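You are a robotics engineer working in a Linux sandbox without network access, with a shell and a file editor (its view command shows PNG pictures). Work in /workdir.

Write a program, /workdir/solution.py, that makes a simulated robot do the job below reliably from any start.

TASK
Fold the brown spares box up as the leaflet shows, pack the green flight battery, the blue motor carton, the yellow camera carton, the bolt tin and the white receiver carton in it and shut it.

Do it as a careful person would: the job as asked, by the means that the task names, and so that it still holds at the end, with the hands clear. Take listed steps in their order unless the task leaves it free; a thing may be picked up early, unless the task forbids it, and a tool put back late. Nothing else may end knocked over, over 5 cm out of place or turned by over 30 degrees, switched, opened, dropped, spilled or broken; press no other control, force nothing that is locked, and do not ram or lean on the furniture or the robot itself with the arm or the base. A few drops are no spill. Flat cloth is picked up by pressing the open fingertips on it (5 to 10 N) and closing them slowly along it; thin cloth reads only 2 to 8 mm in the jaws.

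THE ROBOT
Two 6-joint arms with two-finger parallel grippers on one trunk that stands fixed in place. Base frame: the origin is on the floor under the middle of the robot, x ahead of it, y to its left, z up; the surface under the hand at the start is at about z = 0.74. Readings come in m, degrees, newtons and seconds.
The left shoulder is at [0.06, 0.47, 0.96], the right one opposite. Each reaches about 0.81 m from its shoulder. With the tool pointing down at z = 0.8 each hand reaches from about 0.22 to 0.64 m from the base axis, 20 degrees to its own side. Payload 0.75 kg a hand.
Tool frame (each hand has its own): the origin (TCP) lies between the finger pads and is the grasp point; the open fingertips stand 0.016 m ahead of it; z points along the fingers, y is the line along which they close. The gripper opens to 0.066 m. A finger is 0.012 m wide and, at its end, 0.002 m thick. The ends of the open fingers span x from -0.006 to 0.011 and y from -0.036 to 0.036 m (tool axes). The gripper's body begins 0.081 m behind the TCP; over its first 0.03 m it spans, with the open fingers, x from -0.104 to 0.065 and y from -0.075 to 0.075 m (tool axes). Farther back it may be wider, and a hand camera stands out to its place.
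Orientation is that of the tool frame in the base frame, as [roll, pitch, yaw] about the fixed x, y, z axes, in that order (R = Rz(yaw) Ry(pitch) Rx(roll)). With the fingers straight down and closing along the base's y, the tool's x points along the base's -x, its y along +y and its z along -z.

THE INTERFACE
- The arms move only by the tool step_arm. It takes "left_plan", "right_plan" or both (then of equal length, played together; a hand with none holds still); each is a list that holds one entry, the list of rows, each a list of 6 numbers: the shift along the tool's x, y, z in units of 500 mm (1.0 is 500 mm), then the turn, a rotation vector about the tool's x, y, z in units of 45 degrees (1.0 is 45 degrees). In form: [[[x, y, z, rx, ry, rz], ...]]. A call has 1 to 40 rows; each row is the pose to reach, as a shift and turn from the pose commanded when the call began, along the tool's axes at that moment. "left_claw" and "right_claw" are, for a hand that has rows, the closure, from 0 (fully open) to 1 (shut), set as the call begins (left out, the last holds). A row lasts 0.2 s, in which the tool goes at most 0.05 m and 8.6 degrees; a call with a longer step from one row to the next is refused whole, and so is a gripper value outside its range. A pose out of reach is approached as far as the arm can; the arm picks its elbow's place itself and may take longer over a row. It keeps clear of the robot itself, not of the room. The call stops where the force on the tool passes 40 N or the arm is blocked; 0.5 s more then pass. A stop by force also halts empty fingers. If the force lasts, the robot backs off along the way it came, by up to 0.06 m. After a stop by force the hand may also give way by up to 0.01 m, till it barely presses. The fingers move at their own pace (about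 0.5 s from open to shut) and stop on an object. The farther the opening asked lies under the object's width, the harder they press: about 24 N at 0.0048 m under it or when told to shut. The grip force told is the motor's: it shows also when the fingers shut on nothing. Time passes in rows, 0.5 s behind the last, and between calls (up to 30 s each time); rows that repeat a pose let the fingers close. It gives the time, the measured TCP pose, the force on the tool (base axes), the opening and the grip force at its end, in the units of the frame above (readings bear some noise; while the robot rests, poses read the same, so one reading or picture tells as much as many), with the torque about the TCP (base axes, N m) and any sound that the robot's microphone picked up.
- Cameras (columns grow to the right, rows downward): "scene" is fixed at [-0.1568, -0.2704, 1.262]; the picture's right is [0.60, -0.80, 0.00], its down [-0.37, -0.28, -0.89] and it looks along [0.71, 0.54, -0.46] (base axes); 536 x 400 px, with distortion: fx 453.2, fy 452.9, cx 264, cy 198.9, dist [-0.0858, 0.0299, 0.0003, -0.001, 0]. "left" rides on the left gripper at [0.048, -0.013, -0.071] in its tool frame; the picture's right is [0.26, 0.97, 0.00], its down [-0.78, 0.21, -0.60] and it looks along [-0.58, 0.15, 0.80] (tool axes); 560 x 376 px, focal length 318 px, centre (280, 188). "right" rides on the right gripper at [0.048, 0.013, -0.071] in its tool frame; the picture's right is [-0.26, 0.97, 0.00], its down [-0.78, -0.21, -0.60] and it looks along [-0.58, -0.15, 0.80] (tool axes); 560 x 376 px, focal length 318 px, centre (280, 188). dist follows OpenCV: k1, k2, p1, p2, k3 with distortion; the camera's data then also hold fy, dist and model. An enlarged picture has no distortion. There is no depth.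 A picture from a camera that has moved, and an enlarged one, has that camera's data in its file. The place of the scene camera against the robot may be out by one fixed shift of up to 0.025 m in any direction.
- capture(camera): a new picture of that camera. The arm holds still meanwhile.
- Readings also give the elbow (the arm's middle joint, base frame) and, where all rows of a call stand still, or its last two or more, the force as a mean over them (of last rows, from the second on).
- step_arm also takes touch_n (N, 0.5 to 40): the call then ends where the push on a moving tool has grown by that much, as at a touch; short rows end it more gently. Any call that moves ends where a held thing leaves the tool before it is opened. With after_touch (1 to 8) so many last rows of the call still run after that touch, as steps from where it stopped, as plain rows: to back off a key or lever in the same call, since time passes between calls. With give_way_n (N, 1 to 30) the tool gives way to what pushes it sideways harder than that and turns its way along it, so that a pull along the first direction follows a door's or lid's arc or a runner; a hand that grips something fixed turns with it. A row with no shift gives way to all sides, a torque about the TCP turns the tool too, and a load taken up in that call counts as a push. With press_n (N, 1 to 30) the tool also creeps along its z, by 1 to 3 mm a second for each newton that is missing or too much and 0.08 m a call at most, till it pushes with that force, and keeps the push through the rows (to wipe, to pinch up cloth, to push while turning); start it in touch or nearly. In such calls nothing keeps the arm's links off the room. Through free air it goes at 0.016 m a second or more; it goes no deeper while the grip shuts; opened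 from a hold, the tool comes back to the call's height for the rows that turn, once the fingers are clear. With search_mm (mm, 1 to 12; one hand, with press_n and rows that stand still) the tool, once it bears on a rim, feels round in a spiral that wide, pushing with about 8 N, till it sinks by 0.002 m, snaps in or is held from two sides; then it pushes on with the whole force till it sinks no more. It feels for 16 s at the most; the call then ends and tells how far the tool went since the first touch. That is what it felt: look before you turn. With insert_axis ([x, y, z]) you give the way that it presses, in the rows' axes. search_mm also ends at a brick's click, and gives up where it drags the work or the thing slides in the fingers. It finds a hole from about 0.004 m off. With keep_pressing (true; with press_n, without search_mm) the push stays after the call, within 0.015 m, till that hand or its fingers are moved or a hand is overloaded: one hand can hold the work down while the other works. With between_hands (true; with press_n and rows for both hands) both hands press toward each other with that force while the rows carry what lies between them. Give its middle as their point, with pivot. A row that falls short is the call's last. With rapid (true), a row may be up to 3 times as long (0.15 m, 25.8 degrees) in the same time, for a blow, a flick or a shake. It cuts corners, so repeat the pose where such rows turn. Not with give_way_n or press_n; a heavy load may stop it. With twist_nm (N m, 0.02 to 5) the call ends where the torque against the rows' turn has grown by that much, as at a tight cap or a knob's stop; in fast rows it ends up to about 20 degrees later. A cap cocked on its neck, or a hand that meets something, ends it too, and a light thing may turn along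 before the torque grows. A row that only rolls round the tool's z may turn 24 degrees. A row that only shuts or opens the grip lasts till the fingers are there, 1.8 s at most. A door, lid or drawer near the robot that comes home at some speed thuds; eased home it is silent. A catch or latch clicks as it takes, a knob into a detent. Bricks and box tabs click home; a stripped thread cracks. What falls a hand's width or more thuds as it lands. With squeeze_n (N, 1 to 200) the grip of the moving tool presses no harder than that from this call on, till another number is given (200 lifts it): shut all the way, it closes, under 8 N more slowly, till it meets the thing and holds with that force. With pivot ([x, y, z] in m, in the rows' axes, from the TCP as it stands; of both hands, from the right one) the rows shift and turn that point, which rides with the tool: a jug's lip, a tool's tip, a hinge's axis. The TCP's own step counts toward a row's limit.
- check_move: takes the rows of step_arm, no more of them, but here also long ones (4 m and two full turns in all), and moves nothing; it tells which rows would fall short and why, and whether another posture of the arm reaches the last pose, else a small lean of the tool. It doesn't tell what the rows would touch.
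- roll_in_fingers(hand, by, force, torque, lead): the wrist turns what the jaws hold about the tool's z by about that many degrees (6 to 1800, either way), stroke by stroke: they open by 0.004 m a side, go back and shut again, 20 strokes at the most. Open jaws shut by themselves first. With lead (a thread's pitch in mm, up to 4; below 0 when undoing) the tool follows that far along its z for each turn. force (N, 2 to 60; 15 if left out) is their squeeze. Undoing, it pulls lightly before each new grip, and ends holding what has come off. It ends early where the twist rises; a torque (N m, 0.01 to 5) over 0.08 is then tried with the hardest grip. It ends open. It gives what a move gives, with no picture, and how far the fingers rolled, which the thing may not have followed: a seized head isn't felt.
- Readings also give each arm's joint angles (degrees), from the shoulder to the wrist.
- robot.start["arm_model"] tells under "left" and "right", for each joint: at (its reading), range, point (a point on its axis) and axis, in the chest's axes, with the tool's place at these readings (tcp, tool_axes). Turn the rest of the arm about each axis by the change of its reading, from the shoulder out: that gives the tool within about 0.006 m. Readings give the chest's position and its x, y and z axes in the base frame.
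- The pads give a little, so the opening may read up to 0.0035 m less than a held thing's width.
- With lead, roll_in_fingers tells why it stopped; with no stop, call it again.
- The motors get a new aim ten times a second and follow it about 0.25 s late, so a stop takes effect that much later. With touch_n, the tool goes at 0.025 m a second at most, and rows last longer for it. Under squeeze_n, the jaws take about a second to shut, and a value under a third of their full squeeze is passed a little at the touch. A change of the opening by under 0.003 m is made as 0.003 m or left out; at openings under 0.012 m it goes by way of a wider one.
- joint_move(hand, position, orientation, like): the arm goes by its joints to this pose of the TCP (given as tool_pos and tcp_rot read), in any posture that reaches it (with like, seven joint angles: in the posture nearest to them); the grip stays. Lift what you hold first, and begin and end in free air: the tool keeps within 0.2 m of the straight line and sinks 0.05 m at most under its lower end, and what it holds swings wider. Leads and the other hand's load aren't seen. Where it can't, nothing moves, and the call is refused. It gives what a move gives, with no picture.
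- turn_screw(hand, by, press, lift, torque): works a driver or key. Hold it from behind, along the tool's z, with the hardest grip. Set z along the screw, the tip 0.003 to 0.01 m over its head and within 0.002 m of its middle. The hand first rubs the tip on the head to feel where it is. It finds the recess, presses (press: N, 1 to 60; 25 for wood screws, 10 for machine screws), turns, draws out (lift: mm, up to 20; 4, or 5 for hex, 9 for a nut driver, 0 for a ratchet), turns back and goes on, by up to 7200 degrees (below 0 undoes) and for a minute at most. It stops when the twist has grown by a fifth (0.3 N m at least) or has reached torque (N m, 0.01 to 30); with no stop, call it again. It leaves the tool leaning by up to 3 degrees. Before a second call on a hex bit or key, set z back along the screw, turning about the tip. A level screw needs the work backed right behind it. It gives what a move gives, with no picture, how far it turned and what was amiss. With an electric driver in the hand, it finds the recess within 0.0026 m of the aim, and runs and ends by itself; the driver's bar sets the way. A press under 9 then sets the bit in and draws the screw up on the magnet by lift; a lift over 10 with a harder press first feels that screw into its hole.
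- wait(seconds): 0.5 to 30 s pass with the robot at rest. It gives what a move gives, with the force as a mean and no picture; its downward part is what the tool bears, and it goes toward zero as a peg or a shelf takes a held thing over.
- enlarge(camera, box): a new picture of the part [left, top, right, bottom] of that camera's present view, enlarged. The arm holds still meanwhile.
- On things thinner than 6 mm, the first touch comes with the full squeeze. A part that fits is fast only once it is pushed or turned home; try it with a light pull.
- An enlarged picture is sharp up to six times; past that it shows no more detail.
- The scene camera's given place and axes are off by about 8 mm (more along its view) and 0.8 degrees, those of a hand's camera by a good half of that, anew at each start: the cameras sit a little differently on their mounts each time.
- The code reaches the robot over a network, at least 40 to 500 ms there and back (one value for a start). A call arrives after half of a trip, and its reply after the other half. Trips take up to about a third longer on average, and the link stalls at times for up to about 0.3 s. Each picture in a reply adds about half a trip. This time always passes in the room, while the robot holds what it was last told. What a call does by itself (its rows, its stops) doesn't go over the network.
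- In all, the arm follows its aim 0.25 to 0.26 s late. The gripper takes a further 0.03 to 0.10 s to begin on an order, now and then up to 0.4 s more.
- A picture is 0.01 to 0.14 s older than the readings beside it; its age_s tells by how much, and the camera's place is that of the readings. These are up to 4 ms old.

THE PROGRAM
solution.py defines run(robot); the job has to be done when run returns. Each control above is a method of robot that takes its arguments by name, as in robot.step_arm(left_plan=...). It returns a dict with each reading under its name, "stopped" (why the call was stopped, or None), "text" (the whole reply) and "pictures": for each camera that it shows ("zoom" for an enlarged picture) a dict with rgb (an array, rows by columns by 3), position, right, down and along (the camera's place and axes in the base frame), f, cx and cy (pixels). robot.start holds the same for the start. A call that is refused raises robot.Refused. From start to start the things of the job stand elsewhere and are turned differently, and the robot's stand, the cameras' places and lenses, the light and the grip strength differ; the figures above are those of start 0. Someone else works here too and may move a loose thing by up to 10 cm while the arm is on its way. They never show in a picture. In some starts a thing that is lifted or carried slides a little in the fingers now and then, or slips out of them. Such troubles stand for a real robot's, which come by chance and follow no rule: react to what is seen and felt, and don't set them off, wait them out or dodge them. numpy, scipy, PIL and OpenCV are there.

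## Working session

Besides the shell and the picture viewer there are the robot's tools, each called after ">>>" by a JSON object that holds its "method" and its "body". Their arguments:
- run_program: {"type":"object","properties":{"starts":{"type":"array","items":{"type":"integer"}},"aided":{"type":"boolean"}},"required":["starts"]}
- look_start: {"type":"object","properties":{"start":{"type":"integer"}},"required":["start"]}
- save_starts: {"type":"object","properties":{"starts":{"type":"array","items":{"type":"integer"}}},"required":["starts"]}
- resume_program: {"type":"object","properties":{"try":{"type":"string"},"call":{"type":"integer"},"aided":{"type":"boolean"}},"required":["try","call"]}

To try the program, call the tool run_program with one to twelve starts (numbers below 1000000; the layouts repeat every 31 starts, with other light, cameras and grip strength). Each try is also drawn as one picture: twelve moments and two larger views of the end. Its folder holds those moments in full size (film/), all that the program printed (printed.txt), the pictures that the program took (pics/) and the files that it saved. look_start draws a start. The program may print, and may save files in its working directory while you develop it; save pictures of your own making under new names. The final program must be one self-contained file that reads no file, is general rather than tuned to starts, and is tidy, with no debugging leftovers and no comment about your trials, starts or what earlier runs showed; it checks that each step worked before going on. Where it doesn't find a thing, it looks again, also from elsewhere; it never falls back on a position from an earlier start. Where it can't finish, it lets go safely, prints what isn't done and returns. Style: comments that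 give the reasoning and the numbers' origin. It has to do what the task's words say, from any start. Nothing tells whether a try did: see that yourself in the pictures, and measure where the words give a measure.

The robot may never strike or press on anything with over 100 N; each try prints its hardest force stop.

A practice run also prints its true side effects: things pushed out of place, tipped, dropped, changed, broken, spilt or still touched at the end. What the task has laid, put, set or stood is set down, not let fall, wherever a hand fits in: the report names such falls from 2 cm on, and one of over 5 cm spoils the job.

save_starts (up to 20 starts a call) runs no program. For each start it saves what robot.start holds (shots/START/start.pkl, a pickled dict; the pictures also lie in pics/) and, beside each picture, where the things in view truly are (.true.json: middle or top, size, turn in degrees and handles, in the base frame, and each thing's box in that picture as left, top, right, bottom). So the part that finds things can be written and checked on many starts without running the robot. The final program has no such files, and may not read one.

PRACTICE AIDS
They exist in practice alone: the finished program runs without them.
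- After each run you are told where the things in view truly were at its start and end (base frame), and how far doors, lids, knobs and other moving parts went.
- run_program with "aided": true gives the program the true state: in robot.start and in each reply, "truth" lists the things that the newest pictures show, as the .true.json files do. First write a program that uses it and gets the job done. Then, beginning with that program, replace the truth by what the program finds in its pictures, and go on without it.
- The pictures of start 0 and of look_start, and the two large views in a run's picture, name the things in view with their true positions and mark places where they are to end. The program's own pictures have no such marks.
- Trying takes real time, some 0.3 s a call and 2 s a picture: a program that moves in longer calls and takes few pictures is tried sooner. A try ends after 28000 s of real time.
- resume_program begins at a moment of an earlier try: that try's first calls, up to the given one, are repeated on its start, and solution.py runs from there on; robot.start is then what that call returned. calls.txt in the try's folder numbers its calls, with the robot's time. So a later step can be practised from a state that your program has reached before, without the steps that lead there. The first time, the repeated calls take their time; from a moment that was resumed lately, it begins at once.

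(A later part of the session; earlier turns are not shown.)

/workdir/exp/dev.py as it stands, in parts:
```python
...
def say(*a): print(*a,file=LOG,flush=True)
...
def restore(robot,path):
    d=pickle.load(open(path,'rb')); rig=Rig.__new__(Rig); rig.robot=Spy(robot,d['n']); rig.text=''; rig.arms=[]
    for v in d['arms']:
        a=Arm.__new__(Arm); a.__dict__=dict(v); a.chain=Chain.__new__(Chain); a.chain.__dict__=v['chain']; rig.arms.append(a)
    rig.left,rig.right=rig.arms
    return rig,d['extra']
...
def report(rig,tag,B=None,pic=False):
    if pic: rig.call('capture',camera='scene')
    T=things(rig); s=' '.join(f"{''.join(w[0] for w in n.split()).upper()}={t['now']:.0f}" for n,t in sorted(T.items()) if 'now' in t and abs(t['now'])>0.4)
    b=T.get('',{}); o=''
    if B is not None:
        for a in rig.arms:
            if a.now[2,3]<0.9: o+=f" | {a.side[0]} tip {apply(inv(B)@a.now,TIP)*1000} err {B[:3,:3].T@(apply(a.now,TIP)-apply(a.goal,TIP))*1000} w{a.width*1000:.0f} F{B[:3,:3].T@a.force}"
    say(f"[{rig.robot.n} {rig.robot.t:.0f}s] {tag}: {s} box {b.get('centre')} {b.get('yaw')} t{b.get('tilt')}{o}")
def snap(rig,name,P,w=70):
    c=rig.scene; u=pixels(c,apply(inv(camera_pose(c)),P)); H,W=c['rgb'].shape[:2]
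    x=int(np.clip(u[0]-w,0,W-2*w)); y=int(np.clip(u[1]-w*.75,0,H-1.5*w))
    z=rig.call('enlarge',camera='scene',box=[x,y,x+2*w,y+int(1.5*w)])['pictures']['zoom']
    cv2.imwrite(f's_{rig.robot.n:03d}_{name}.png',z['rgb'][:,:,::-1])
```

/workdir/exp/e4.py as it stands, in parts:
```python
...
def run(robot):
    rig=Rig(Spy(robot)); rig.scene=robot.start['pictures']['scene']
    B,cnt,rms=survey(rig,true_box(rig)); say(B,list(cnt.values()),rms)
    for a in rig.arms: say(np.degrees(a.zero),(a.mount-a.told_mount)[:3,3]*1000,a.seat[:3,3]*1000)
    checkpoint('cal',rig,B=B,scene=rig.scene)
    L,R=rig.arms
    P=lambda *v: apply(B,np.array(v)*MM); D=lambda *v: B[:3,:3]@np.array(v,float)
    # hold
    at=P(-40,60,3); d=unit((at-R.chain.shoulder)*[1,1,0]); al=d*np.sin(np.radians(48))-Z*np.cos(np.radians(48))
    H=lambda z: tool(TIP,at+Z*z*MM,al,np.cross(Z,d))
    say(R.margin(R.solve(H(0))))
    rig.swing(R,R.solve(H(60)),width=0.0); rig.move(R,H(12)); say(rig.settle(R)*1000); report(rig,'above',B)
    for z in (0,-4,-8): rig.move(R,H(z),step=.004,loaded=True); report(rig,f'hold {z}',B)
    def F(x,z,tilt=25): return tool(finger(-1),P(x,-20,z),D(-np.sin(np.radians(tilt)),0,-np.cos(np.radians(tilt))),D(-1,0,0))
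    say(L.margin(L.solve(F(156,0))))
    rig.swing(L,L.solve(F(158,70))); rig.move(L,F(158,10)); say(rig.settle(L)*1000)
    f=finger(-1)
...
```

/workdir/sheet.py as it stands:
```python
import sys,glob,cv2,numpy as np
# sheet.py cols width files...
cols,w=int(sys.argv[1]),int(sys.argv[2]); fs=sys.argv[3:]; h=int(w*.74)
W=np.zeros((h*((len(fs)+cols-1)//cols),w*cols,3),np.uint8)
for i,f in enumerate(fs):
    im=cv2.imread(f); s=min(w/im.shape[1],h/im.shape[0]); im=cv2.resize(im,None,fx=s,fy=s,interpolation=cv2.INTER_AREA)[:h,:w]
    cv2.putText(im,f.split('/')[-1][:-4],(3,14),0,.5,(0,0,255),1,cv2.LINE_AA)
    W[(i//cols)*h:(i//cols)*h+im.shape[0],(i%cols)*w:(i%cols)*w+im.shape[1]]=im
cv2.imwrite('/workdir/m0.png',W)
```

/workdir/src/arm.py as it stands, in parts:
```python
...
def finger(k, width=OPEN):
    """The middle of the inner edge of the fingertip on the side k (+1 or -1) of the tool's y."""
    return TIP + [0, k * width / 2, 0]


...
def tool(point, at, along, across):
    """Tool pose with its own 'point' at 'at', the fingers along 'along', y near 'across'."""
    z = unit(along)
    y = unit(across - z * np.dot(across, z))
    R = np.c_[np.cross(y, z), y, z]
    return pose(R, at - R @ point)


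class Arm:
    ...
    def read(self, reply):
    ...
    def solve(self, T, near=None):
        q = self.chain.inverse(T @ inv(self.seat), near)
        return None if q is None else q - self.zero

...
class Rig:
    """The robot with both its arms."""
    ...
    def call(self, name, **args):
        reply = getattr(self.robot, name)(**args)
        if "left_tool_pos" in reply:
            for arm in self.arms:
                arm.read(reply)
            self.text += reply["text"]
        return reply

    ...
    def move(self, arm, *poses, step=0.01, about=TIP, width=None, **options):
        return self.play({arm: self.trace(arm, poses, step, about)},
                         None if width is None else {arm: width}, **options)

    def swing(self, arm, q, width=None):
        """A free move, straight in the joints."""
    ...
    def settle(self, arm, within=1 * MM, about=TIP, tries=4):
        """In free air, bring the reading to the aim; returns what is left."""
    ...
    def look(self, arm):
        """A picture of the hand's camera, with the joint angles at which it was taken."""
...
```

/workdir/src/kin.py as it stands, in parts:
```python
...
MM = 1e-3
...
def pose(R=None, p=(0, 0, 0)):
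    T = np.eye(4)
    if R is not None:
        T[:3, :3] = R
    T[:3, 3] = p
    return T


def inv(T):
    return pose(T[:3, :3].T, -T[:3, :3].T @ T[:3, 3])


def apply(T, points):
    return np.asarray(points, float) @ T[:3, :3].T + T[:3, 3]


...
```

>>> {"method": "run_program", "body": {"starts": [12], "aided": true}}

```text
start 12: the program crashed; ended at 105 s after 39 calls; force stops 0; side effects: none; picture: runs/009_start12/film.png
truly, at the start (base frame, m): brown spares box middle [0.445, 0.226, 0.741], turned 173.0 degrees; green flight battery middle [0.484, -0.247, 0.76], turned -89.0 degrees; brown spares box inside top [0.445, 0.225, 0.743], turned 173.0 degrees; blue motor carton middle [0.355, -0.23, 0.759], turned -88.0 degrees; yellow camera carton middle [0.419, -0.283, 0.759], turned -97.0 degrees; bolt tin middle [0.544, -0.296, 0.756], turned -92.0 degrees; white receiver carton middle [0.591, -0.234, 0.756], turned -98.0 degrees; picking board middle [0.47, -0.259, 0.743], turned -92.0 degrees; brown spares box right lid wing middle [0.306, 0.009, 0.741], turned to 0.0 degrees (shut 90.0, open 0.0); brown spares box right back ear middle [0.31, 0.125, 0.741], turned to 0.0 degrees (shut 90.0, open 0.0); brown spares box lid flap middle [0.405, -0.108, 0.741], turned to 0.0 degrees (shut 90.0, open 0.0); brown spares box lid middle [0.418, -0.001, 0.741], turned to 0.0 degrees (shut 90.0, open 0.0); brown spares box back wall middle [0.431, 0.11, 0.741], turned to -0.0 degrees (shut 90.0, open 0.0); brown spares box right side middle [0.324, 0.241, 0.741], turned to 0.0 degrees (shut 90.0, open 0.0); video goggles middle [0.415, -0.49, 0.766], turned -90.0 degrees; purple antenna middle [0.539, -0.46, 0.773], turned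 -90.0 degrees
truly, at the end (base frame, m): brown spares box middle [0.445, 0.226, 0.741], turned 173.0 degrees; green flight battery middle [0.484, -0.247, 0.76], turned -89.0 degrees; brown spares box inside top [0.445, 0.225, 0.743], turned 173.0 degrees; blue motor carton middle [0.355, -0.23, 0.759], turned -88.0 degrees; yellow camera carton middle [0.419, -0.283, 0.759], turned -97.0 degrees; bolt tin middle [0.544, -0.296, 0.756], turned -92.0 degrees; white receiver carton middle [0.591, -0.234, 0.756], turned -98.0 degrees; brown spares box back wall middle [0.431, 0.11, 0.741], turned to -0.0 degrees (shut 90.0, open 0.0); brown spares box left back ear middle [0.552, 0.096, 0.741], turned to 0.0 degrees (shut 90.0, open 0.0); brown spares box left side middle [0.566, 0.212, 0.741], turned to 0.0 degrees (shut 90.0, open 0.0); brown spares box lid middle [0.418, -0.001, 0.741], turned to 0.0 degrees (shut 90.0, open 0.0); brown spares box right back ear middle [0.31, 0.125, 0.741], turned to 0.0 degrees (shut 90.0, open 0.0); brown spares box right side middle [0.324, 0.241, 0.741], turned to 0.0 degrees (shut 90.0, open 0.0); brown spares box left lid wing middle [0.528, -0.018, 0.741], turned to 0.0 degrees (shut 90.0, open 0.0); brown spares box front wall middle [0.459, 0.343, 0.741], turned to -0.0 degrees (shut 90.0, open 0.0); brown spares box left front ear middle [0.58, 0.329, 0.741], turned to -0.0 degrees (shut 90.0, open 0.0)
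truly, parts that move: brown spares box right lid wing turns from 90 (shut) to 0 (open) degrees: 0 at the start, 0 to 0 on the way, 0 at the end; brown spares box right back ear turns from 90 (shut) to 0 (open) degrees: 0 at the start, 0 to 0 on the way, 0 at the end; brown spares box lid flap turns from 90 (shut) to 0 (open) degrees: 0 at the start, 0 to 0 on the way, 0 at the end; brown spares box lid turns from 90 (shut) to 0 (open) degrees: 0 at the start, 0 to 0 on the way, 0 at the end; brown spares box back wall turns from 90 (shut) to 0 (open) degrees: -0 at the start, -0 to -0 on the way, -0 at the end; brown spares box right side turns from 90 (shut) to 0 (open) degrees: 0 at the start, 0 to 0 on the way, 0 at the end; brown spares box inner wall turns from 90 (shut) to 0 (open) degrees: -0 at the start, -0 to -0 on the way, -0 at the end; brown spares box left lid wing turns from 90 (shut) to 0 (open) degrees: 0 at the start, 0 to 0 on the way, 0 at the end
Traceback (most recent call last):
  File "solution.py", line 638, in run
    for z in (0,-4,-8): rig.move(R,H(z),step=.004,loaded=True); report(rig,f'hold {z}',B)
                        ~~~~~~~~^^^^^^^^^^^^^^^^^^^^^^^^^^^^^^
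  File "solution.py", line 305, in move
    return self.play({arm: self.trace(arm, poses, step, about)},
                           ~~~~~~~~~~^^^^^^^^^^^^^^^^^^^^^^^^^
  File "solution.py", line 299, in trace
    raise Trouble(f"the {arm.side} hand does not reach {goal[:3, 3].round(3)}")
<run_path>.Trouble: the right hand does not reach [0.5 0.2 0.8]
```

```bash
cd /workdir; d=$(ls -d runs/* | tail -1); echo $d; cat $d/log.txt | sed 's/np.float64//g' | cut -c1-330; python3 sheet.py 4 400 $d/s_*.png $(ls $d/pics/*left.png | tail -3)
```

```text
runs/009_start12
[[-1.  -0.1  0.   0.4]
 [ 0.1 -1.   0.   0.2]
 [ 0.   0.   1.   0.7]
 [ 0.   0.   0.   1. ]] [7, 7] 0.760073627054004
[ 0.3  0.8 -0.1 -3.6  2.  -1.8] [ 8.1 -1.7 -5.7] [ 0.2  1.3 -0.9]
[ 0.5  0.1  0.  -0.3 -0.4  2.2] [ 6.5 -2.1 -6.3] [-2.   0.2  1.8]
CHECKPOINT cal 32
-19.220154871929356
   TXT 33 right hand out of reach, approached as far as the arm can: row 23 (row 23: joint 2 at its end (1 is at the shoulder); short by 0.012 m and 1.0 degrees)
   TXT 34 right hand out of reach, approached as far as the arm can: row 2 (row 2: joint 2 at its end (1 is at the shoulder); short by 0.009 m and 0.0 degrees)
   TXT 35 right hand out of reach, approached as far as the arm can: row 1 (row 1: joint 2 at its end (1 is at the shoulder); short by 0.016 m and 0.0 degrees)
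   TXT 37 right hand out of reach, approached as far as the arm can: row 1 (row 1: joint 2 at its end (1 is at the shoulder); short by 0.005 m and 0.0 degrees)
[  1.5   5.3 -39.7]
[38 104s] above:  box [0.445, 0.226, 0.741] 173.0 t0 | r tip [-39.1  65.4  54.7] err [ 0.9  5.4 39.7] w0 F[-2.4 -2.   2.6]
   TXT 39 right hand out of reach, approached as far as the arm can: row 1 (row 1: joint 2 at its end (1 is at the shoulder); short by 0.005 m and 0.0 degrees)
[39 105s] hold 0:  box [0.445, 0.226, 0.741] 173.0 t0 | r tip [-39.   65.4  54.5] err [ 1.   5.4 51.5] w0 F[-2.6 -2.   1.7][ WARN:0@0.040] global loadsave.cpp:275 findDecoder imread_('runs/009_start12/s_*.png'): can't open/read file: check file path/integrity
Traceback (most recent call last):
  File "/workdir/sheet.py", line 6, in <module>
    im=cv2.imread(f); s=min(w/im.shape[1],h/im.shape[0]); im=cv2.resize(im,None,fx=s,fy=s,interpolation=cv2.INTER_AREA)[:h,:w]
                              ^^^^^^^^
AttributeError: 'NoneType' object has no attribute 'shape'
```

View /workdir/m0.png

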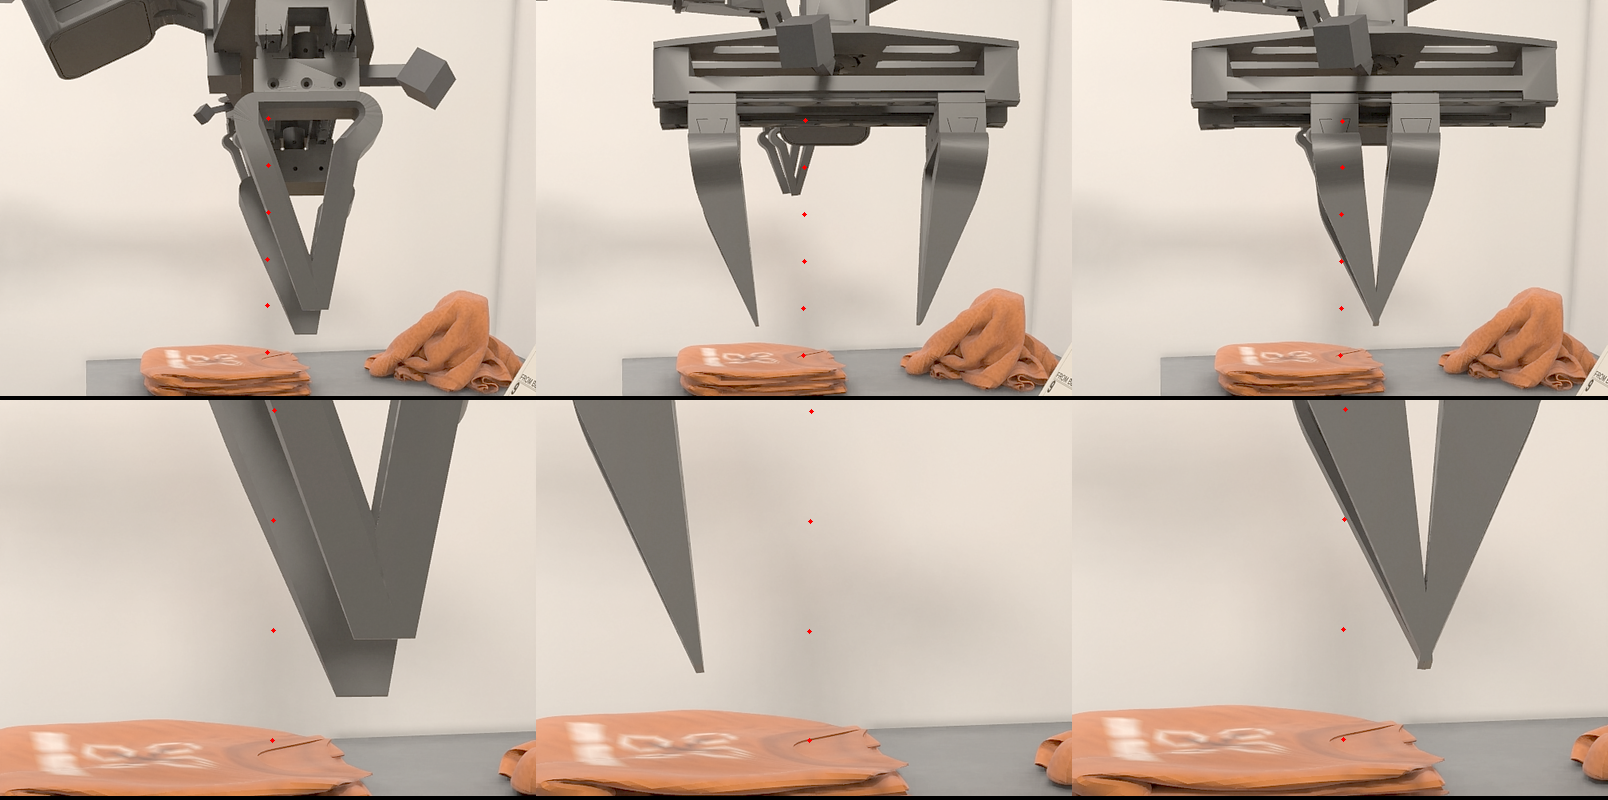

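```bash
cd /workdir
python3 - <<'E'
t=open('exp/e4.py').read()
a=t.index("    rig=Rig(Spy"); b=t.index("    L,R=rig.arms")
t=t[:a]+"    rig,x=restore(robot,'/workdir/runs/009_start12/ck_cal.pkl'); B=x['B']; rig.scene=x['scene']\n"+t[b:]
t=t.replace("P(-40,60,3)","P(25,85,3)").replace("P(x,-20,z)","P(x,-50,z)")
open('exp/e4.py','w').write(t)
E
./b exp/e4.py
cat > l <<'E'
#!/bin/bash
cd /workdir; d=$(ls -d runs/* | tail -1); echo $d; cat $d/log.txt | sed 's/np.float64//g; s/  */ /g' | cut -c1-${W:-300}; ls $d/s_*.png >/dev/null 2>&1 && python3 sheet.py ${1:-4} ${2:-380} $d/s_*.png
E
chmod +x l
```

```text
(no output)
```

>>> {"method": "resume_program", "body": {"try": "runs/009_start12", "call": 32, "aided": true}}

```text
start 12: the program ran to its end; ended at 207 s after 44 calls; force stops 1, the hardest at 46 N; side effects: spares box is still touched; picture: runs/010_start12/film.png
truly, at the start (base frame, m): brown spares box middle [0.445, 0.226, 0.741], turned 173.0 degrees; green flight battery middle [0.484, -0.247, 0.76], turned -89.0 degrees; brown spares box inside top [0.445, 0.225, 0.743], turned 173.0 degrees; blue motor carton middle [0.355, -0.23, 0.759], turned -88.0 degrees; yellow camera carton middle [0.419, -0.283, 0.759], turned -97.0 degrees; bolt tin middle [0.544, -0.296, 0.756], turned -92.0 degrees; white receiver carton middle [0.591, -0.234, 0.756], turned -98.0 degrees; picking board middle [0.47, -0.259, 0.743], turned -92.0 degrees; brown spares box right lid wing middle [0.306, 0.009, 0.741], turned to 0.0 degrees (shut 90.0, open 0.0); brown spares box right back ear middle [0.31, 0.125, 0.741], turned to 0.0 degrees (shut 90.0, open 0.0); brown spares box lid flap middle [0.405, -0.108, 0.741], turned to 0.0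 degrees (shut 90.0, open 0.0); brown spares box lid middle [0.418, -0.001, 0.741], turned to 0.0 degrees (shut 90.0, open 0.0); brown spares box back wall middle [0.431, 0.11, 0.741], turned to -0.0 degrees (shut 90.0, open 0.0); brown spares box right side middle [0.324, 0.241, 0.741], turned to 0.0 degrees (shut 90.0, open 0.0); video goggles middle [0.415, -0.49, 0.766], turned -90.0 degrees; purple antenna middle [0.539, -0.46, 0.773], turned -90.0 degrees
truly, at the end (base frame, m): brown spares box middle [0.448, 0.225, 0.741], turned 173.0 degrees; green flight battery middle [0.484, -0.247, 0.76], turned -89.0 degrees; blue motor carton middle [0.355, -0.23, 0.759], turned -88.0 degrees; yellow camera carton middle [0.419, -0.283, 0.759], turned -97.0 degrees; bolt tin middle [0.544, -0.296, 0.756], turned -92.0 degrees; white receiver carton middle [0.591, -0.234, 0.756], turned -98.0 degrees; brown spares box back wall middle [0.433, 0.108, 0.741], turned to 0.0 degrees (shut 90.0, open 0.0); brown spares box right side middle [0.327, 0.24, 0.741], turned to 0.0 degrees (shut 90.0, open 0.0); brown spares box right front ear middle [0.342, 0.357, 0.742], turned to 0.0 degrees (shut 90.0, open 0.0); brown spares box right back ear middle [0.312, 0.124, 0.742], turned to 0.0 degrees (shut 90.0, open 0.0); brown spares box front wall middle [0.463, 0.341, 0.741], turned to -0.0 degrees (shut 90.0, open 0.0); brown spares box lid middle [0.419, -0.003, 0.741], turned to -0.0 degrees (shut 90.0, open 0.0); brown spares box wall top middle [0.466, 0.37, 0.741], turned to -0.0 degrees (shut 90.0, open 0.0); brown spares box left back ear middle [0.554, 0.093, 0.742], turned to 0.0 degrees (shut 90.0, open 0.0); brown spares box right lid wing middle [0.307, 0.008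, 0.741], turned to 0.0 degrees (shut 90.0, open 0.0); brown spares box left side middle [0.569, 0.209, 0.742], turned to 0.0 degrees (shut 90.0, open 0.0)
truly, parts that move: brown spares box right lid wing turns from 90 (shut) to 0 (open) degrees: 0 at the start, 0 to 0 on the way, 0 at the end; brown spares box right back ear turns from 90 (shut) to 0 (open) degrees: 0 at the start, 0 to 0 on the way, 0 at the end; brown spares box lid flap turns from 90 (shut) to 0 (open) degrees: 0 at the start, 0 to 0 on the way, 0 at the end; brown spares box lid turns from 90 (shut) to 0 (open) degrees: 0 at the start, 0 to 0 on the way, -0 at the end; brown spares box back wall turns from 90 (shut) to 0 (open) degrees: -0 at the start, -0 to -0 on the way, 0 at the end; brown spares box right side turns from 90 (shut) to 0 (open) degrees: 0 at the start, 0 to 0 on the way, 0 at the end; brown spares box inner wall turns from 90 (shut) to 0 (open) degrees: -0 at the start, -0 to -0 on the way, 0 at the end; brown spares box left lid wing turns from 90 (shut) to 0 (open) degrees: 0 at the start, 0 to 0 on the way, 0 at the end
```

```bash
cd /workdir; ./l
```

```text
runs/010_start12
3.0978314816446137
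[ 0.8 -0.3 -0.3]
[34 97s] above: box [0.445, 0.226, 0.741] 173.0 t0 | r tip [25.8 84.8 15.3] err [ 0.8 -0.2 0.3] w0 F[ 6.4 14.4 5.7]
[35 99s] hold 0: box [0.445, 0.226, 0.741] 173.0 t0 | r tip [24.7 82.4 9.2] err [-0.3 -2.6 6.2] w0 F[ 5.8 12.9 7.8]
[36 100s] hold -4: box [0.445, 0.226, 0.741] 173.0 t0 | r tip [23.8 80.2 9.1] err [-1.2 -4.8 10.1] w0 F[ 5.8 12.2 9.2]
[37 101s] hold -8: box [0.445, 0.226, 0.741] 173.0 t0 | r tip [23.3 79.1 9.1] err [-1.7 -5.9 14.1] w0 F[ 4.2 11.5 9.9]
4.982141782007009
[ 1.4 -1.5 2.5]
[44 114s] (158, -2) f=[159.3 -51.3 0.4]: box [0.445, 0.226, 0.741] 173.0 t0 | l tip [129.4 -50.7 14.5] err [ 1.3 -0.7 2.5] w66 F[ 17.5 -10.5 30.8] | r tip [23.1 77.8 8.8] err [-1.9 -7.2 13.8] w0 F[2.7 6.3 7.7]
 STOP 47 stopped in row 3 (left hand): the force on the tool passed its limit at 46 N (the readings are from after the stop); the commanded pose is now the mea
[47 115s] (143, -2) f=[159.5 -51.5 0.9]: box [0.445, 0.226, 0.741] 173.0 t0 | l tip [129.6 -50.7 14.8] err [0. 0. 0.] w66 F[ 5.2 -0.1 8.8] | r tip [22.9 77.5 9. ] err [-2.1 -7.5 14. ] w0 F[-0.3 -0.4 0.3]
[49 118s] (143, 4) f=[140.4 -49.3 4.3]: box [0.448, 0.225, 0.741] 173.0 t0 | l tip [110.6 -48.8 18.4] err [-2.5 1.2 0.5] w66 F[ 3.6 -3.4 4.1] | r tip [22.7 77.3 9.2] err [-2.3 -7.7 14.2] w0 F[-2.7 -6.2 -0.6]
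[50 119s] (142, 10) f=[139.1 -48.1 13.5]: box [0.448, 0.225, 0.741] 173.0 t0 | l tip [109.3 -47.4 27.7] err [-2.8 2.6 3.7] w66 F[ 0.8 -0.4 -3.6] | r tip [22.7 77.4 9.2] err [-2.3 -7.6 14.2] w0 F[-2.5 -6.8 -0.8]
[53 121s] (136, 14) f=[132.7 -47.5 17.8]: box [0.448, 0.225, 0.741] 173.0 t0 | l tip [103. -47. 32.2] err [-3.1 3. 4.3] w66 F[ 1.3 -0.7 -3.8] | r tip [22.7 77.4 9.2] err [-2.3 -7.6 14.2] w0 F[-1.5 -5.4 0.1]
[54 123s] (130, 20) f=[126.8 -47.4 23.7]: box [0.448, 0.225, 0.741] 173.0 t0 | l tip [ 97. -46.9 37.8] err [-3.1 3.1 3.9] w66 F[ 1.6 -0.6 -4.1] | r tip [22.7 77.4 9.2] err [-2.3 -7.6 14.2] w0 F[-1.1 -4.4 -0.1]
[56 125s] ((117.79903810567666), (35.39101615137754)) f=[113.1 -47.3 40.9]: box [0.448, 0.225, 0.741] 173.0 t0 | l tip [ 83.4 -46.7 55.4] err [-4.5 3.3 6. ] w66 F[-1.6 2.3 -4.9] | r tip [22.7 77.5 9.2] err [-2.3 -7.5 14.2] w0 F[-2.2 -3.7 -0.1]
[58 128s] ((135.5252616192165), (10.403873064667227)) f=[133.8 -49.8 11.6]: box [0.448, 0.225, 0.741] 173.0 t0 | l tip [103.9 -49. 25.6] err [-1.7 1. 1.3] w66 F[-2. 1.6 2.2] | r tip [22.7 77.5 9.2] err [-2.3 -7.5 14.2] w0 F[-0.8 -3.3 -0.2]
[59 132s] waited: box [0.448, 0.225, 0.741] 173.0 t0
[60 135s] ((98.0), (41.5)) f=[ 96.3 -48.5 43. ]: box [0.448, 0.225, 0.741] 173.0 t0 | l tip [ 66.6 -48. 57.3] err [-1.5 2. 1.8] w66 F[ 8.1 -4. 1.7] | r tip [22.8 77.6 9.2] err [-2.2 -7.4 14.2] w0 F[-0.5 -2. 0.8]
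[62 139s] ((135.5252616192165), (10.403873064667227)) f=[133.8 -49.4 11.4]: box [0.448, 0.225, 0.741] 173.0 t0 | l tip [103.9 -48.9 25.4] err [-1.7 1.1 1.1] w66 F[-1.7 0.3 2.2] | r tip [22.8 77.6 9.2] err [-2.2 -7.4 14.2] w0 F[ 0.3 -2. 1.1]
[63 144s] waited: box [0.448, 0.225, 0.741] 173.0 t0
[64 148s] ((77.79903810567666), (36.89101615137755)) f=[ 76.2 -47.7 38.8]: box [0.448, 0.225, 0.741] 173.0 t0 | l tip [ 46.4 -47.1 53. ] err [-1.5 2.9 2.2] w66 F[ 7.1 -2.6 4.5] | r tip [22.8 77.6 9.2] err [-2.2 -7.4 14.2] w0 F[ 0.2 -0.9 0.1]
[66 152s] ((135.5252616192165), (10.403873064667227)) f=[133.3 -49.2 11.7]: box [0.448, 0.225, 0.741] 173.0 t0 | l tip [103.5 -48.5 25.8] err [-2.1 1.5 1.5] w66 F[-1.8 0.5 1.8] | r tip [22.8 77.6 9.2] err [-2.2 -7.4 14.2] w0 F[ 0.2 -0.9 0.7]
[67 156s] waited: box [0.448, 0.225, 0.741] 173.0 t0
[68 161s] ((62.60898384862245), (22.799038105676654)) f=[ 60.1 -47.8 25. ]: box [0.448, 0.225, 0.741] 173.0 t0 | l tip [ 30.3 -47.1 39.2] err [-2.4 2.9 2.4] w66 F[ 8.4 -3.8 3.1] | r tip [22.8 77.7 9.2] err [-2.2 -7.3 14.2] w0 F[-0.3 0.5 -0.4]
[70 166s] ((135.5252616192165), (10.403873064667227)) f=[133.7 -49.5 11.4]: box [0.448, 0.225, 0.741] 173.0 t0 | l tip [103.8 -48.8 25.4] err [-1.8 1.2 1.1] w66 F[-1.9 2.2 2.4] | r tip [22.8 77.7 9.2] err [-2.2 -7.3 14.2] w0 F[-0.4 0.4 -0.1]
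[71 171s] waited: box [0.448, 0.225, 0.741] 173.0 t0
[72 176s] ((57.368162146012075), (9.923138736195522)) f=[ 55.4 -48.2 12. ]: box [0.448, 0.225, 0.741] 173.0 t0 | l tip [ 25.6 -47.4 26.1] err [-1.8 2.6 2.3] w66 F[ 7. -3.7 5.9] | r tip [22.8 77.7 9.2] err [-2.2 -7.3 14.2] w0 F[ 0.8 0.3 -0.8]
[74 182s] ((134.60073504642483), (13.771266801847885)) f=[133.5 -49.8 14. ]: box [0.448, 0.225, 0.741] 173.0 t0 | l tip [103.6 -49.1 28. ] err [-1.1 0.9 0.3] w66 F[-0.9 -0.5 2.1] | r tip [22.8 77.7 9.2] err [-2.2 -7.3 14.2] w0 F[-1. -1.2 0.3]
[75 186s] waited: box [0.448, 0.225, 0.741] 173.0 t0
[76 207s] waited 20: box [0.448, 0.225, 0.741] 173.0 t0
```

View /workdir/m0.png

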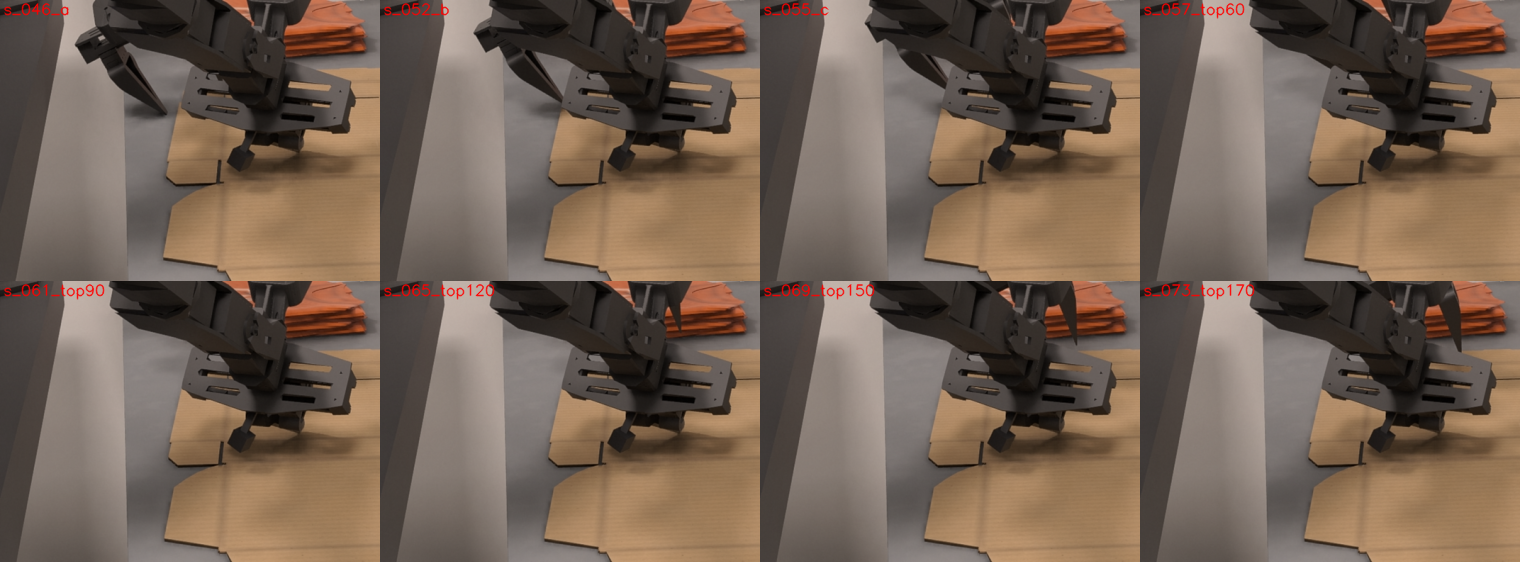

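```bash
cd /workdir
cat > exp/e5.py <<'E'
from dev import *
def run(robot):
    rig,x=restore(robot,'/workdir/runs/009_start12/ck_cal.pkl'); B=x['B']; rig.scene=x['scene']
    L,R=rig.arms
    P=lambda *v: apply(B,np.array(v)*MM); D=lambda *v: B[:3,:3]@np.array(v,float)
    # far side (box -x): outward = -x
    def F(xin,z,roll,w,sx=-1,y=0):
        a=np.radians(roll); out=D(sx*np.cos(a),0,np.sin(a)); al=D(sx*np.sin(a),0,-np.cos(a))
        return tool(finger(-1,w*MM),P(sx*xin,y,z),al,out)
    def rep(tag):
        M=inv(B)@L.now
        report(rig,f'{tag} in={apply(M,finger(-1,L.width))*1000} out={apply(M,finger(1,L.width))*1000}',B)
    q=L.solve(F(87,3,-2,66)); say(np.degrees(q))
    rig.swing(L,L.solve(F(87,70,-2,66))); rig.move(L,F(87,12,-2,66)); say(rig.settle(L,.7*MM)*1000)
    rig.look(L); rep('above')
    rig.move(L,F(87,0,-2,66),step=.003,loaded=True); rep('down'); rig.look(L); snap(rig,'a',P(-120,0,0),50)
    rig.move(L,F(87,0,-2,58),step=.002,loaded=True,width=58*MM); rep('closed'); rig.look(L)
    rig.move(L,F(87,0,5,56),F(87,0,12,55),step=.004,loaded=True,width=54*MM); rep('rolled'); rig.look(L); snap(rig,'b',P(-120,0,0),50)
    for roll,w in ((20,50),(25,42),(25,30),(20,18),(10,8),(0,5),(15,5),(30,5)):
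        rig.move(L,F(87,0,roll,w),step=.004,loaded=True,width=w*MM); rep(f'{roll} {w}')
        if w in (42,18,5): snap(rig,'c',P(-120,0,0),50)
    rig.move(L,F(87,0,10,35),step=.006,loaded=True,width=35*MM); rep('open')
    rig.move(L,F(87,70,0,66),step=.01,loaded=True,width=66*MM); rep('up');snap(rig,'d',P(-120,0,0),50)
    rig.call('wait',seconds=5); report(rig,'waited')
E
./b exp/e5.py
```

```text
(no output)
```

>>> {"method": "resume_program", "body": {"try": "runs/009_start12", "call": 32, "aided": true}}

```text
start 12: the program ran to its end; ended at 134 s after 32 calls; force stops 0; side effects: none; picture: runs/011_start12/film.png
truly, at the start (base frame, m): brown spares box middle [0.445, 0.226, 0.741], turned 173.0 degrees; green flight battery middle [0.484, -0.247, 0.76], turned -89.0 degrees; brown spares box inside top [0.445, 0.225, 0.743], turned 173.0 degrees; blue motor carton middle [0.355, -0.23, 0.759], turned -88.0 degrees; yellow camera carton middle [0.419, -0.283, 0.759], turned -97.0 degrees; bolt tin middle [0.544, -0.296, 0.756], turned -92.0 degrees; white receiver carton middle [0.591, -0.234, 0.756], turned -98.0 degrees; picking board middle [0.47, -0.259, 0.743], turned -92.0 degrees; brown spares box right lid wing middle [0.306, 0.009, 0.741], turned to 0.0 degrees (shut 90.0, open 0.0); brown spares box right back ear middle [0.31, 0.125, 0.741], turned to 0.0 degrees (shut 90.0, open 0.0); brown spares box lid flap middle [0.405, -0.108, 0.741], turned to 0.0 degrees (shut 90.0, open 0.0); brown spares box lid middle [0.418, -0.001, 0.741], turned to 0.0 degrees (shut 90.0, open 0.0); brown spares box back wall middle [0.431, 0.11, 0.741], turned to -0.0 degrees (shut 90.0, open 0.0); brown spares box right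 side middle [0.324, 0.241, 0.741], turned to 0.0 degrees (shut 90.0, open 0.0); video goggles middle [0.415, -0.49, 0.766], turned -90.0 degrees; purple antenna middle [0.539, -0.46, 0.773], turned -90.0 degrees
truly, at the end (base frame, m): brown spares box middle [0.425, 0.226, 0.741], turned 174.0 degrees; green flight battery middle [0.484, -0.247, 0.76], turned -89.0 degrees; brown spares box inside top [0.425, 0.224, 0.743], turned 174.0 degrees; blue motor carton middle [0.355, -0.23, 0.759], turned -88.0 degrees; yellow camera carton middle [0.419, -0.283, 0.759], turned -97.0 degrees; bolt tin middle [0.544, -0.296, 0.756], turned -92.0 degrees; white receiver carton middle [0.591, -0.234, 0.756], turned -98.0 degrees; brown spares box left side middle [0.547, 0.213, 0.742], turned to 0.1 degrees (shut 90.0, open 0.0); brown spares box left back ear middle [0.535, 0.097, 0.742], turned to 0.2 degrees (shut 90.0, open 0.0); brown spares box left front ear middle [0.558, 0.33, 0.742], turned to 0.0 degrees (shut 90.0, open 0.0); brown spares box back wall middle [0.414, 0.109, 0.741], turned to -0.0 degrees (shut 90.0, open 0.0); brown spares box front wall middle [0.437, 0.342, 0.742], turned to 0.0 degrees (shut 90.0, open 0.0); brown spares box wall top middle [0.44, 0.371, 0.742], turned to -0.0 degrees (shut 90.0, open 0.0); brown spares box inner wall middle [0.443, 0.399, 0.742], turned to -0.0 degrees (shut 90.0, open 0.0); brown spares box left lid wing middle [0.514, -0.017, 0.742], turned to 0.0 degrees (shut 90.0, open 0.0); brown spares box right side middle [0.304, 0.238, 0.742], turned to 0.0 degrees (shut 90.0, open 0.0)
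truly, parts that move: brown spares box right lid wing turns from 90 (shut) to 0 (open) degrees: 0 at the start, 0 to 0 on the way, 0 at the end; brown spares box right back ear turns from 90 (shut) to 0 (open) degrees: 0 at the start, 0 to 0 on the way, 0 at the end; brown spares box lid flap turns from 90 (shut) to 0 (open) degrees: 0 at the start, 0 to 0 on the way, 0 at the end; brown spares box lid turns from 90 (shut) to 0 (open) degrees: 0 at the start, 0 to 0 on the way, 0 at the end; brown spares box back wall turns from 90 (shut) to 0 (open) degrees: -0 at the start, -0 to -0 on the way, -0 at the end; brown spares box right side turns from 90 (shut) to 0 (open) degrees: 0 at the start, 0 to 0 on the way, 0 at the end; brown spares box inner wall turns from 90 (shut) to 0 (open) degrees: -0 at the start, -0 to -0 on the way, -0 at the end; brown spares box wall top turns from 90 (shut) to 0 (open) degrees: -0 at the start, -0 to -0 on the way, -0 at the end
```

```bash
cd /workdir; ./l; d=$(ls -d runs/* | tail -1); python3 sheet.py 4 380 $d/s_*.png $(ls $d/pics/*left.png | tail -4)
```

```text
runs/011_start12
[ 26.3 57.9 52.6 4.3 68.6 -68.3]
[1. 0.1 3.7]
[39 100s] above in=[-86. 0.2 8.3] out=[-151.9 0.2 6. ]: box [0.445, 0.226, 0.741] 173.0 t0 | l tip [-119. 0.2 7.1] err [ 1. 0.2 -3.7] w66 F[-8.6 3. 3.1]
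[40 102s] down in=[-84. -0.5 -1.1] out=[-149.9 -0.4 -4. ]: box [0.446, 0.226, 0.741] 173.0 t0 | l tip [-116.9 -0.5 -2.6] err [ 3. -0.5 -1.4] w66 F[-0.5 0. 9.6]
[43 104s] closed in=[-87. 0.3 -0.3] out=[-145.1 0.4 -1.9]: LS=1 box [0.444, 0.225, 0.741] 173.0 t0 | l tip [-116.1 0.4 -1.1] err [-0.1 0.4 -0.1] w58 F[-20.5 7. -3.3]
[45 107s] rolled in=[-88.1 0.5 0.7] out=[-140.8 0.6 12.2]: LS=1 box [0.441, 0.225, 0.741] 173.0 t0 | l tip [-114.4 0.6 6.5] err [-0.5 0.6 0.8] w54 F[-15. 5.2 -2.6]
[48 109s] 20 50 in=[-88.3 0.7 0.9] out=[-134.8 0.8 18.5]: LS=1 box [0.441, 0.225, 0.741] 173.0 t0 | l tip [-111.5 0.7 9.7] err [-1.1 0.7 1.2] w50 F[-13.4 5. -2.5]
[49 110s] 25 42 in=[-88.8 0.8 1.5] out=[-126.5 0.8 19.4]: LS=1 box [0.441, 0.225, 0.741] 174.0 t0 | l tip [-107.6 0.8 10.5] err [-1.6 0.8 1.6] w42 F[-13.1 5.7 -3.9]
[51 112s] 25 30 in=[-89.2 0.1 1.6] out=[-115.7 0. 14.3]: LS=1 box [0.439, 0.225, 0.741] 174.0 t0 | l tip [-102.4 0. 7.9] err [-1.8 0. 1.6] w29 F[-12.8 5.8 -3.9]
[52 113s] 20 18 in=[-88.5 0.6 0.9] out=[-105.4 0.6 7.2]: LS=1 box [0.438, 0.225, 0.741] 174.0 t0 | l tip [-96.9 0.6 4. ] err [-1.5 0.6 1. ] w18 F[11.5 -4.5 5.3]
[54 115s] 10 8 in=[-87.8 -0.4 0. ] out=[-95.7 -0.3 1.5]: LS=1 box [0.436, 0.225, 0.741] 174.0 t0 | l tip [-91.8 -0.4 0.8] err [-0.8 -0.4 0.1] w8 F[12.6 -5.3 3.3]
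[55 118s] 0 5 in=[-87. -0.3 -0.3] out=[-92.7 -0.3 -0.3]: LS=1 box [0.434, 0.225, 0.741] 174.0 t0 | l tip [-89.8 -0.3 -0.3] err [-0.3 -0.3 -0.3] w6 F[15.1 -5.5 3.2]
[57 120s] 15 5 in=[-87.1 0.6 0.7] out=[-92.6 0.6 2.2]: box [0.435, 0.225, 0.741] 174.0 t0 | l tip [-89.9 0.6 1.4] err [-0.5 0.6 0.8] w6 F[-8.1 3.3 -4.8]
[59 123s] 30 5 in=[-87.7 0.7 1.4] out=[-92.4 0.8 4.1]: box [0.435, 0.225, 0.741] 174.0 t0 | l tip [-90.1 0.8 2.8] err [-0.9 0.8 1.5] w5 F[-10.3 4.2 -4.4]
[61 126s] open in=[-86.8 1.4 -0.1] out=[-120.7 1.5 6. ]: box [0.434, 0.225, 0.741] 174.0 t0 | l tip [-103.8 1.5 3. ] err [ 0.5 1.5 -0.1] w34 F[15.5 -4.9 4.7]
[62 128s] up in=[-86.9 -0.8 68.4] out=[-152.6 -0.6 68.7]: box [0.425, 0.226, 0.741] 174.0 t0 | l tip [-119.7 -0.7 68.6] err [ 0.3 -0.7 -1.4] w66 F[15.7 -5.3 0.5]
[64 134s] waited: box [0.425, 0.226, 0.741] 174.0 t0
```

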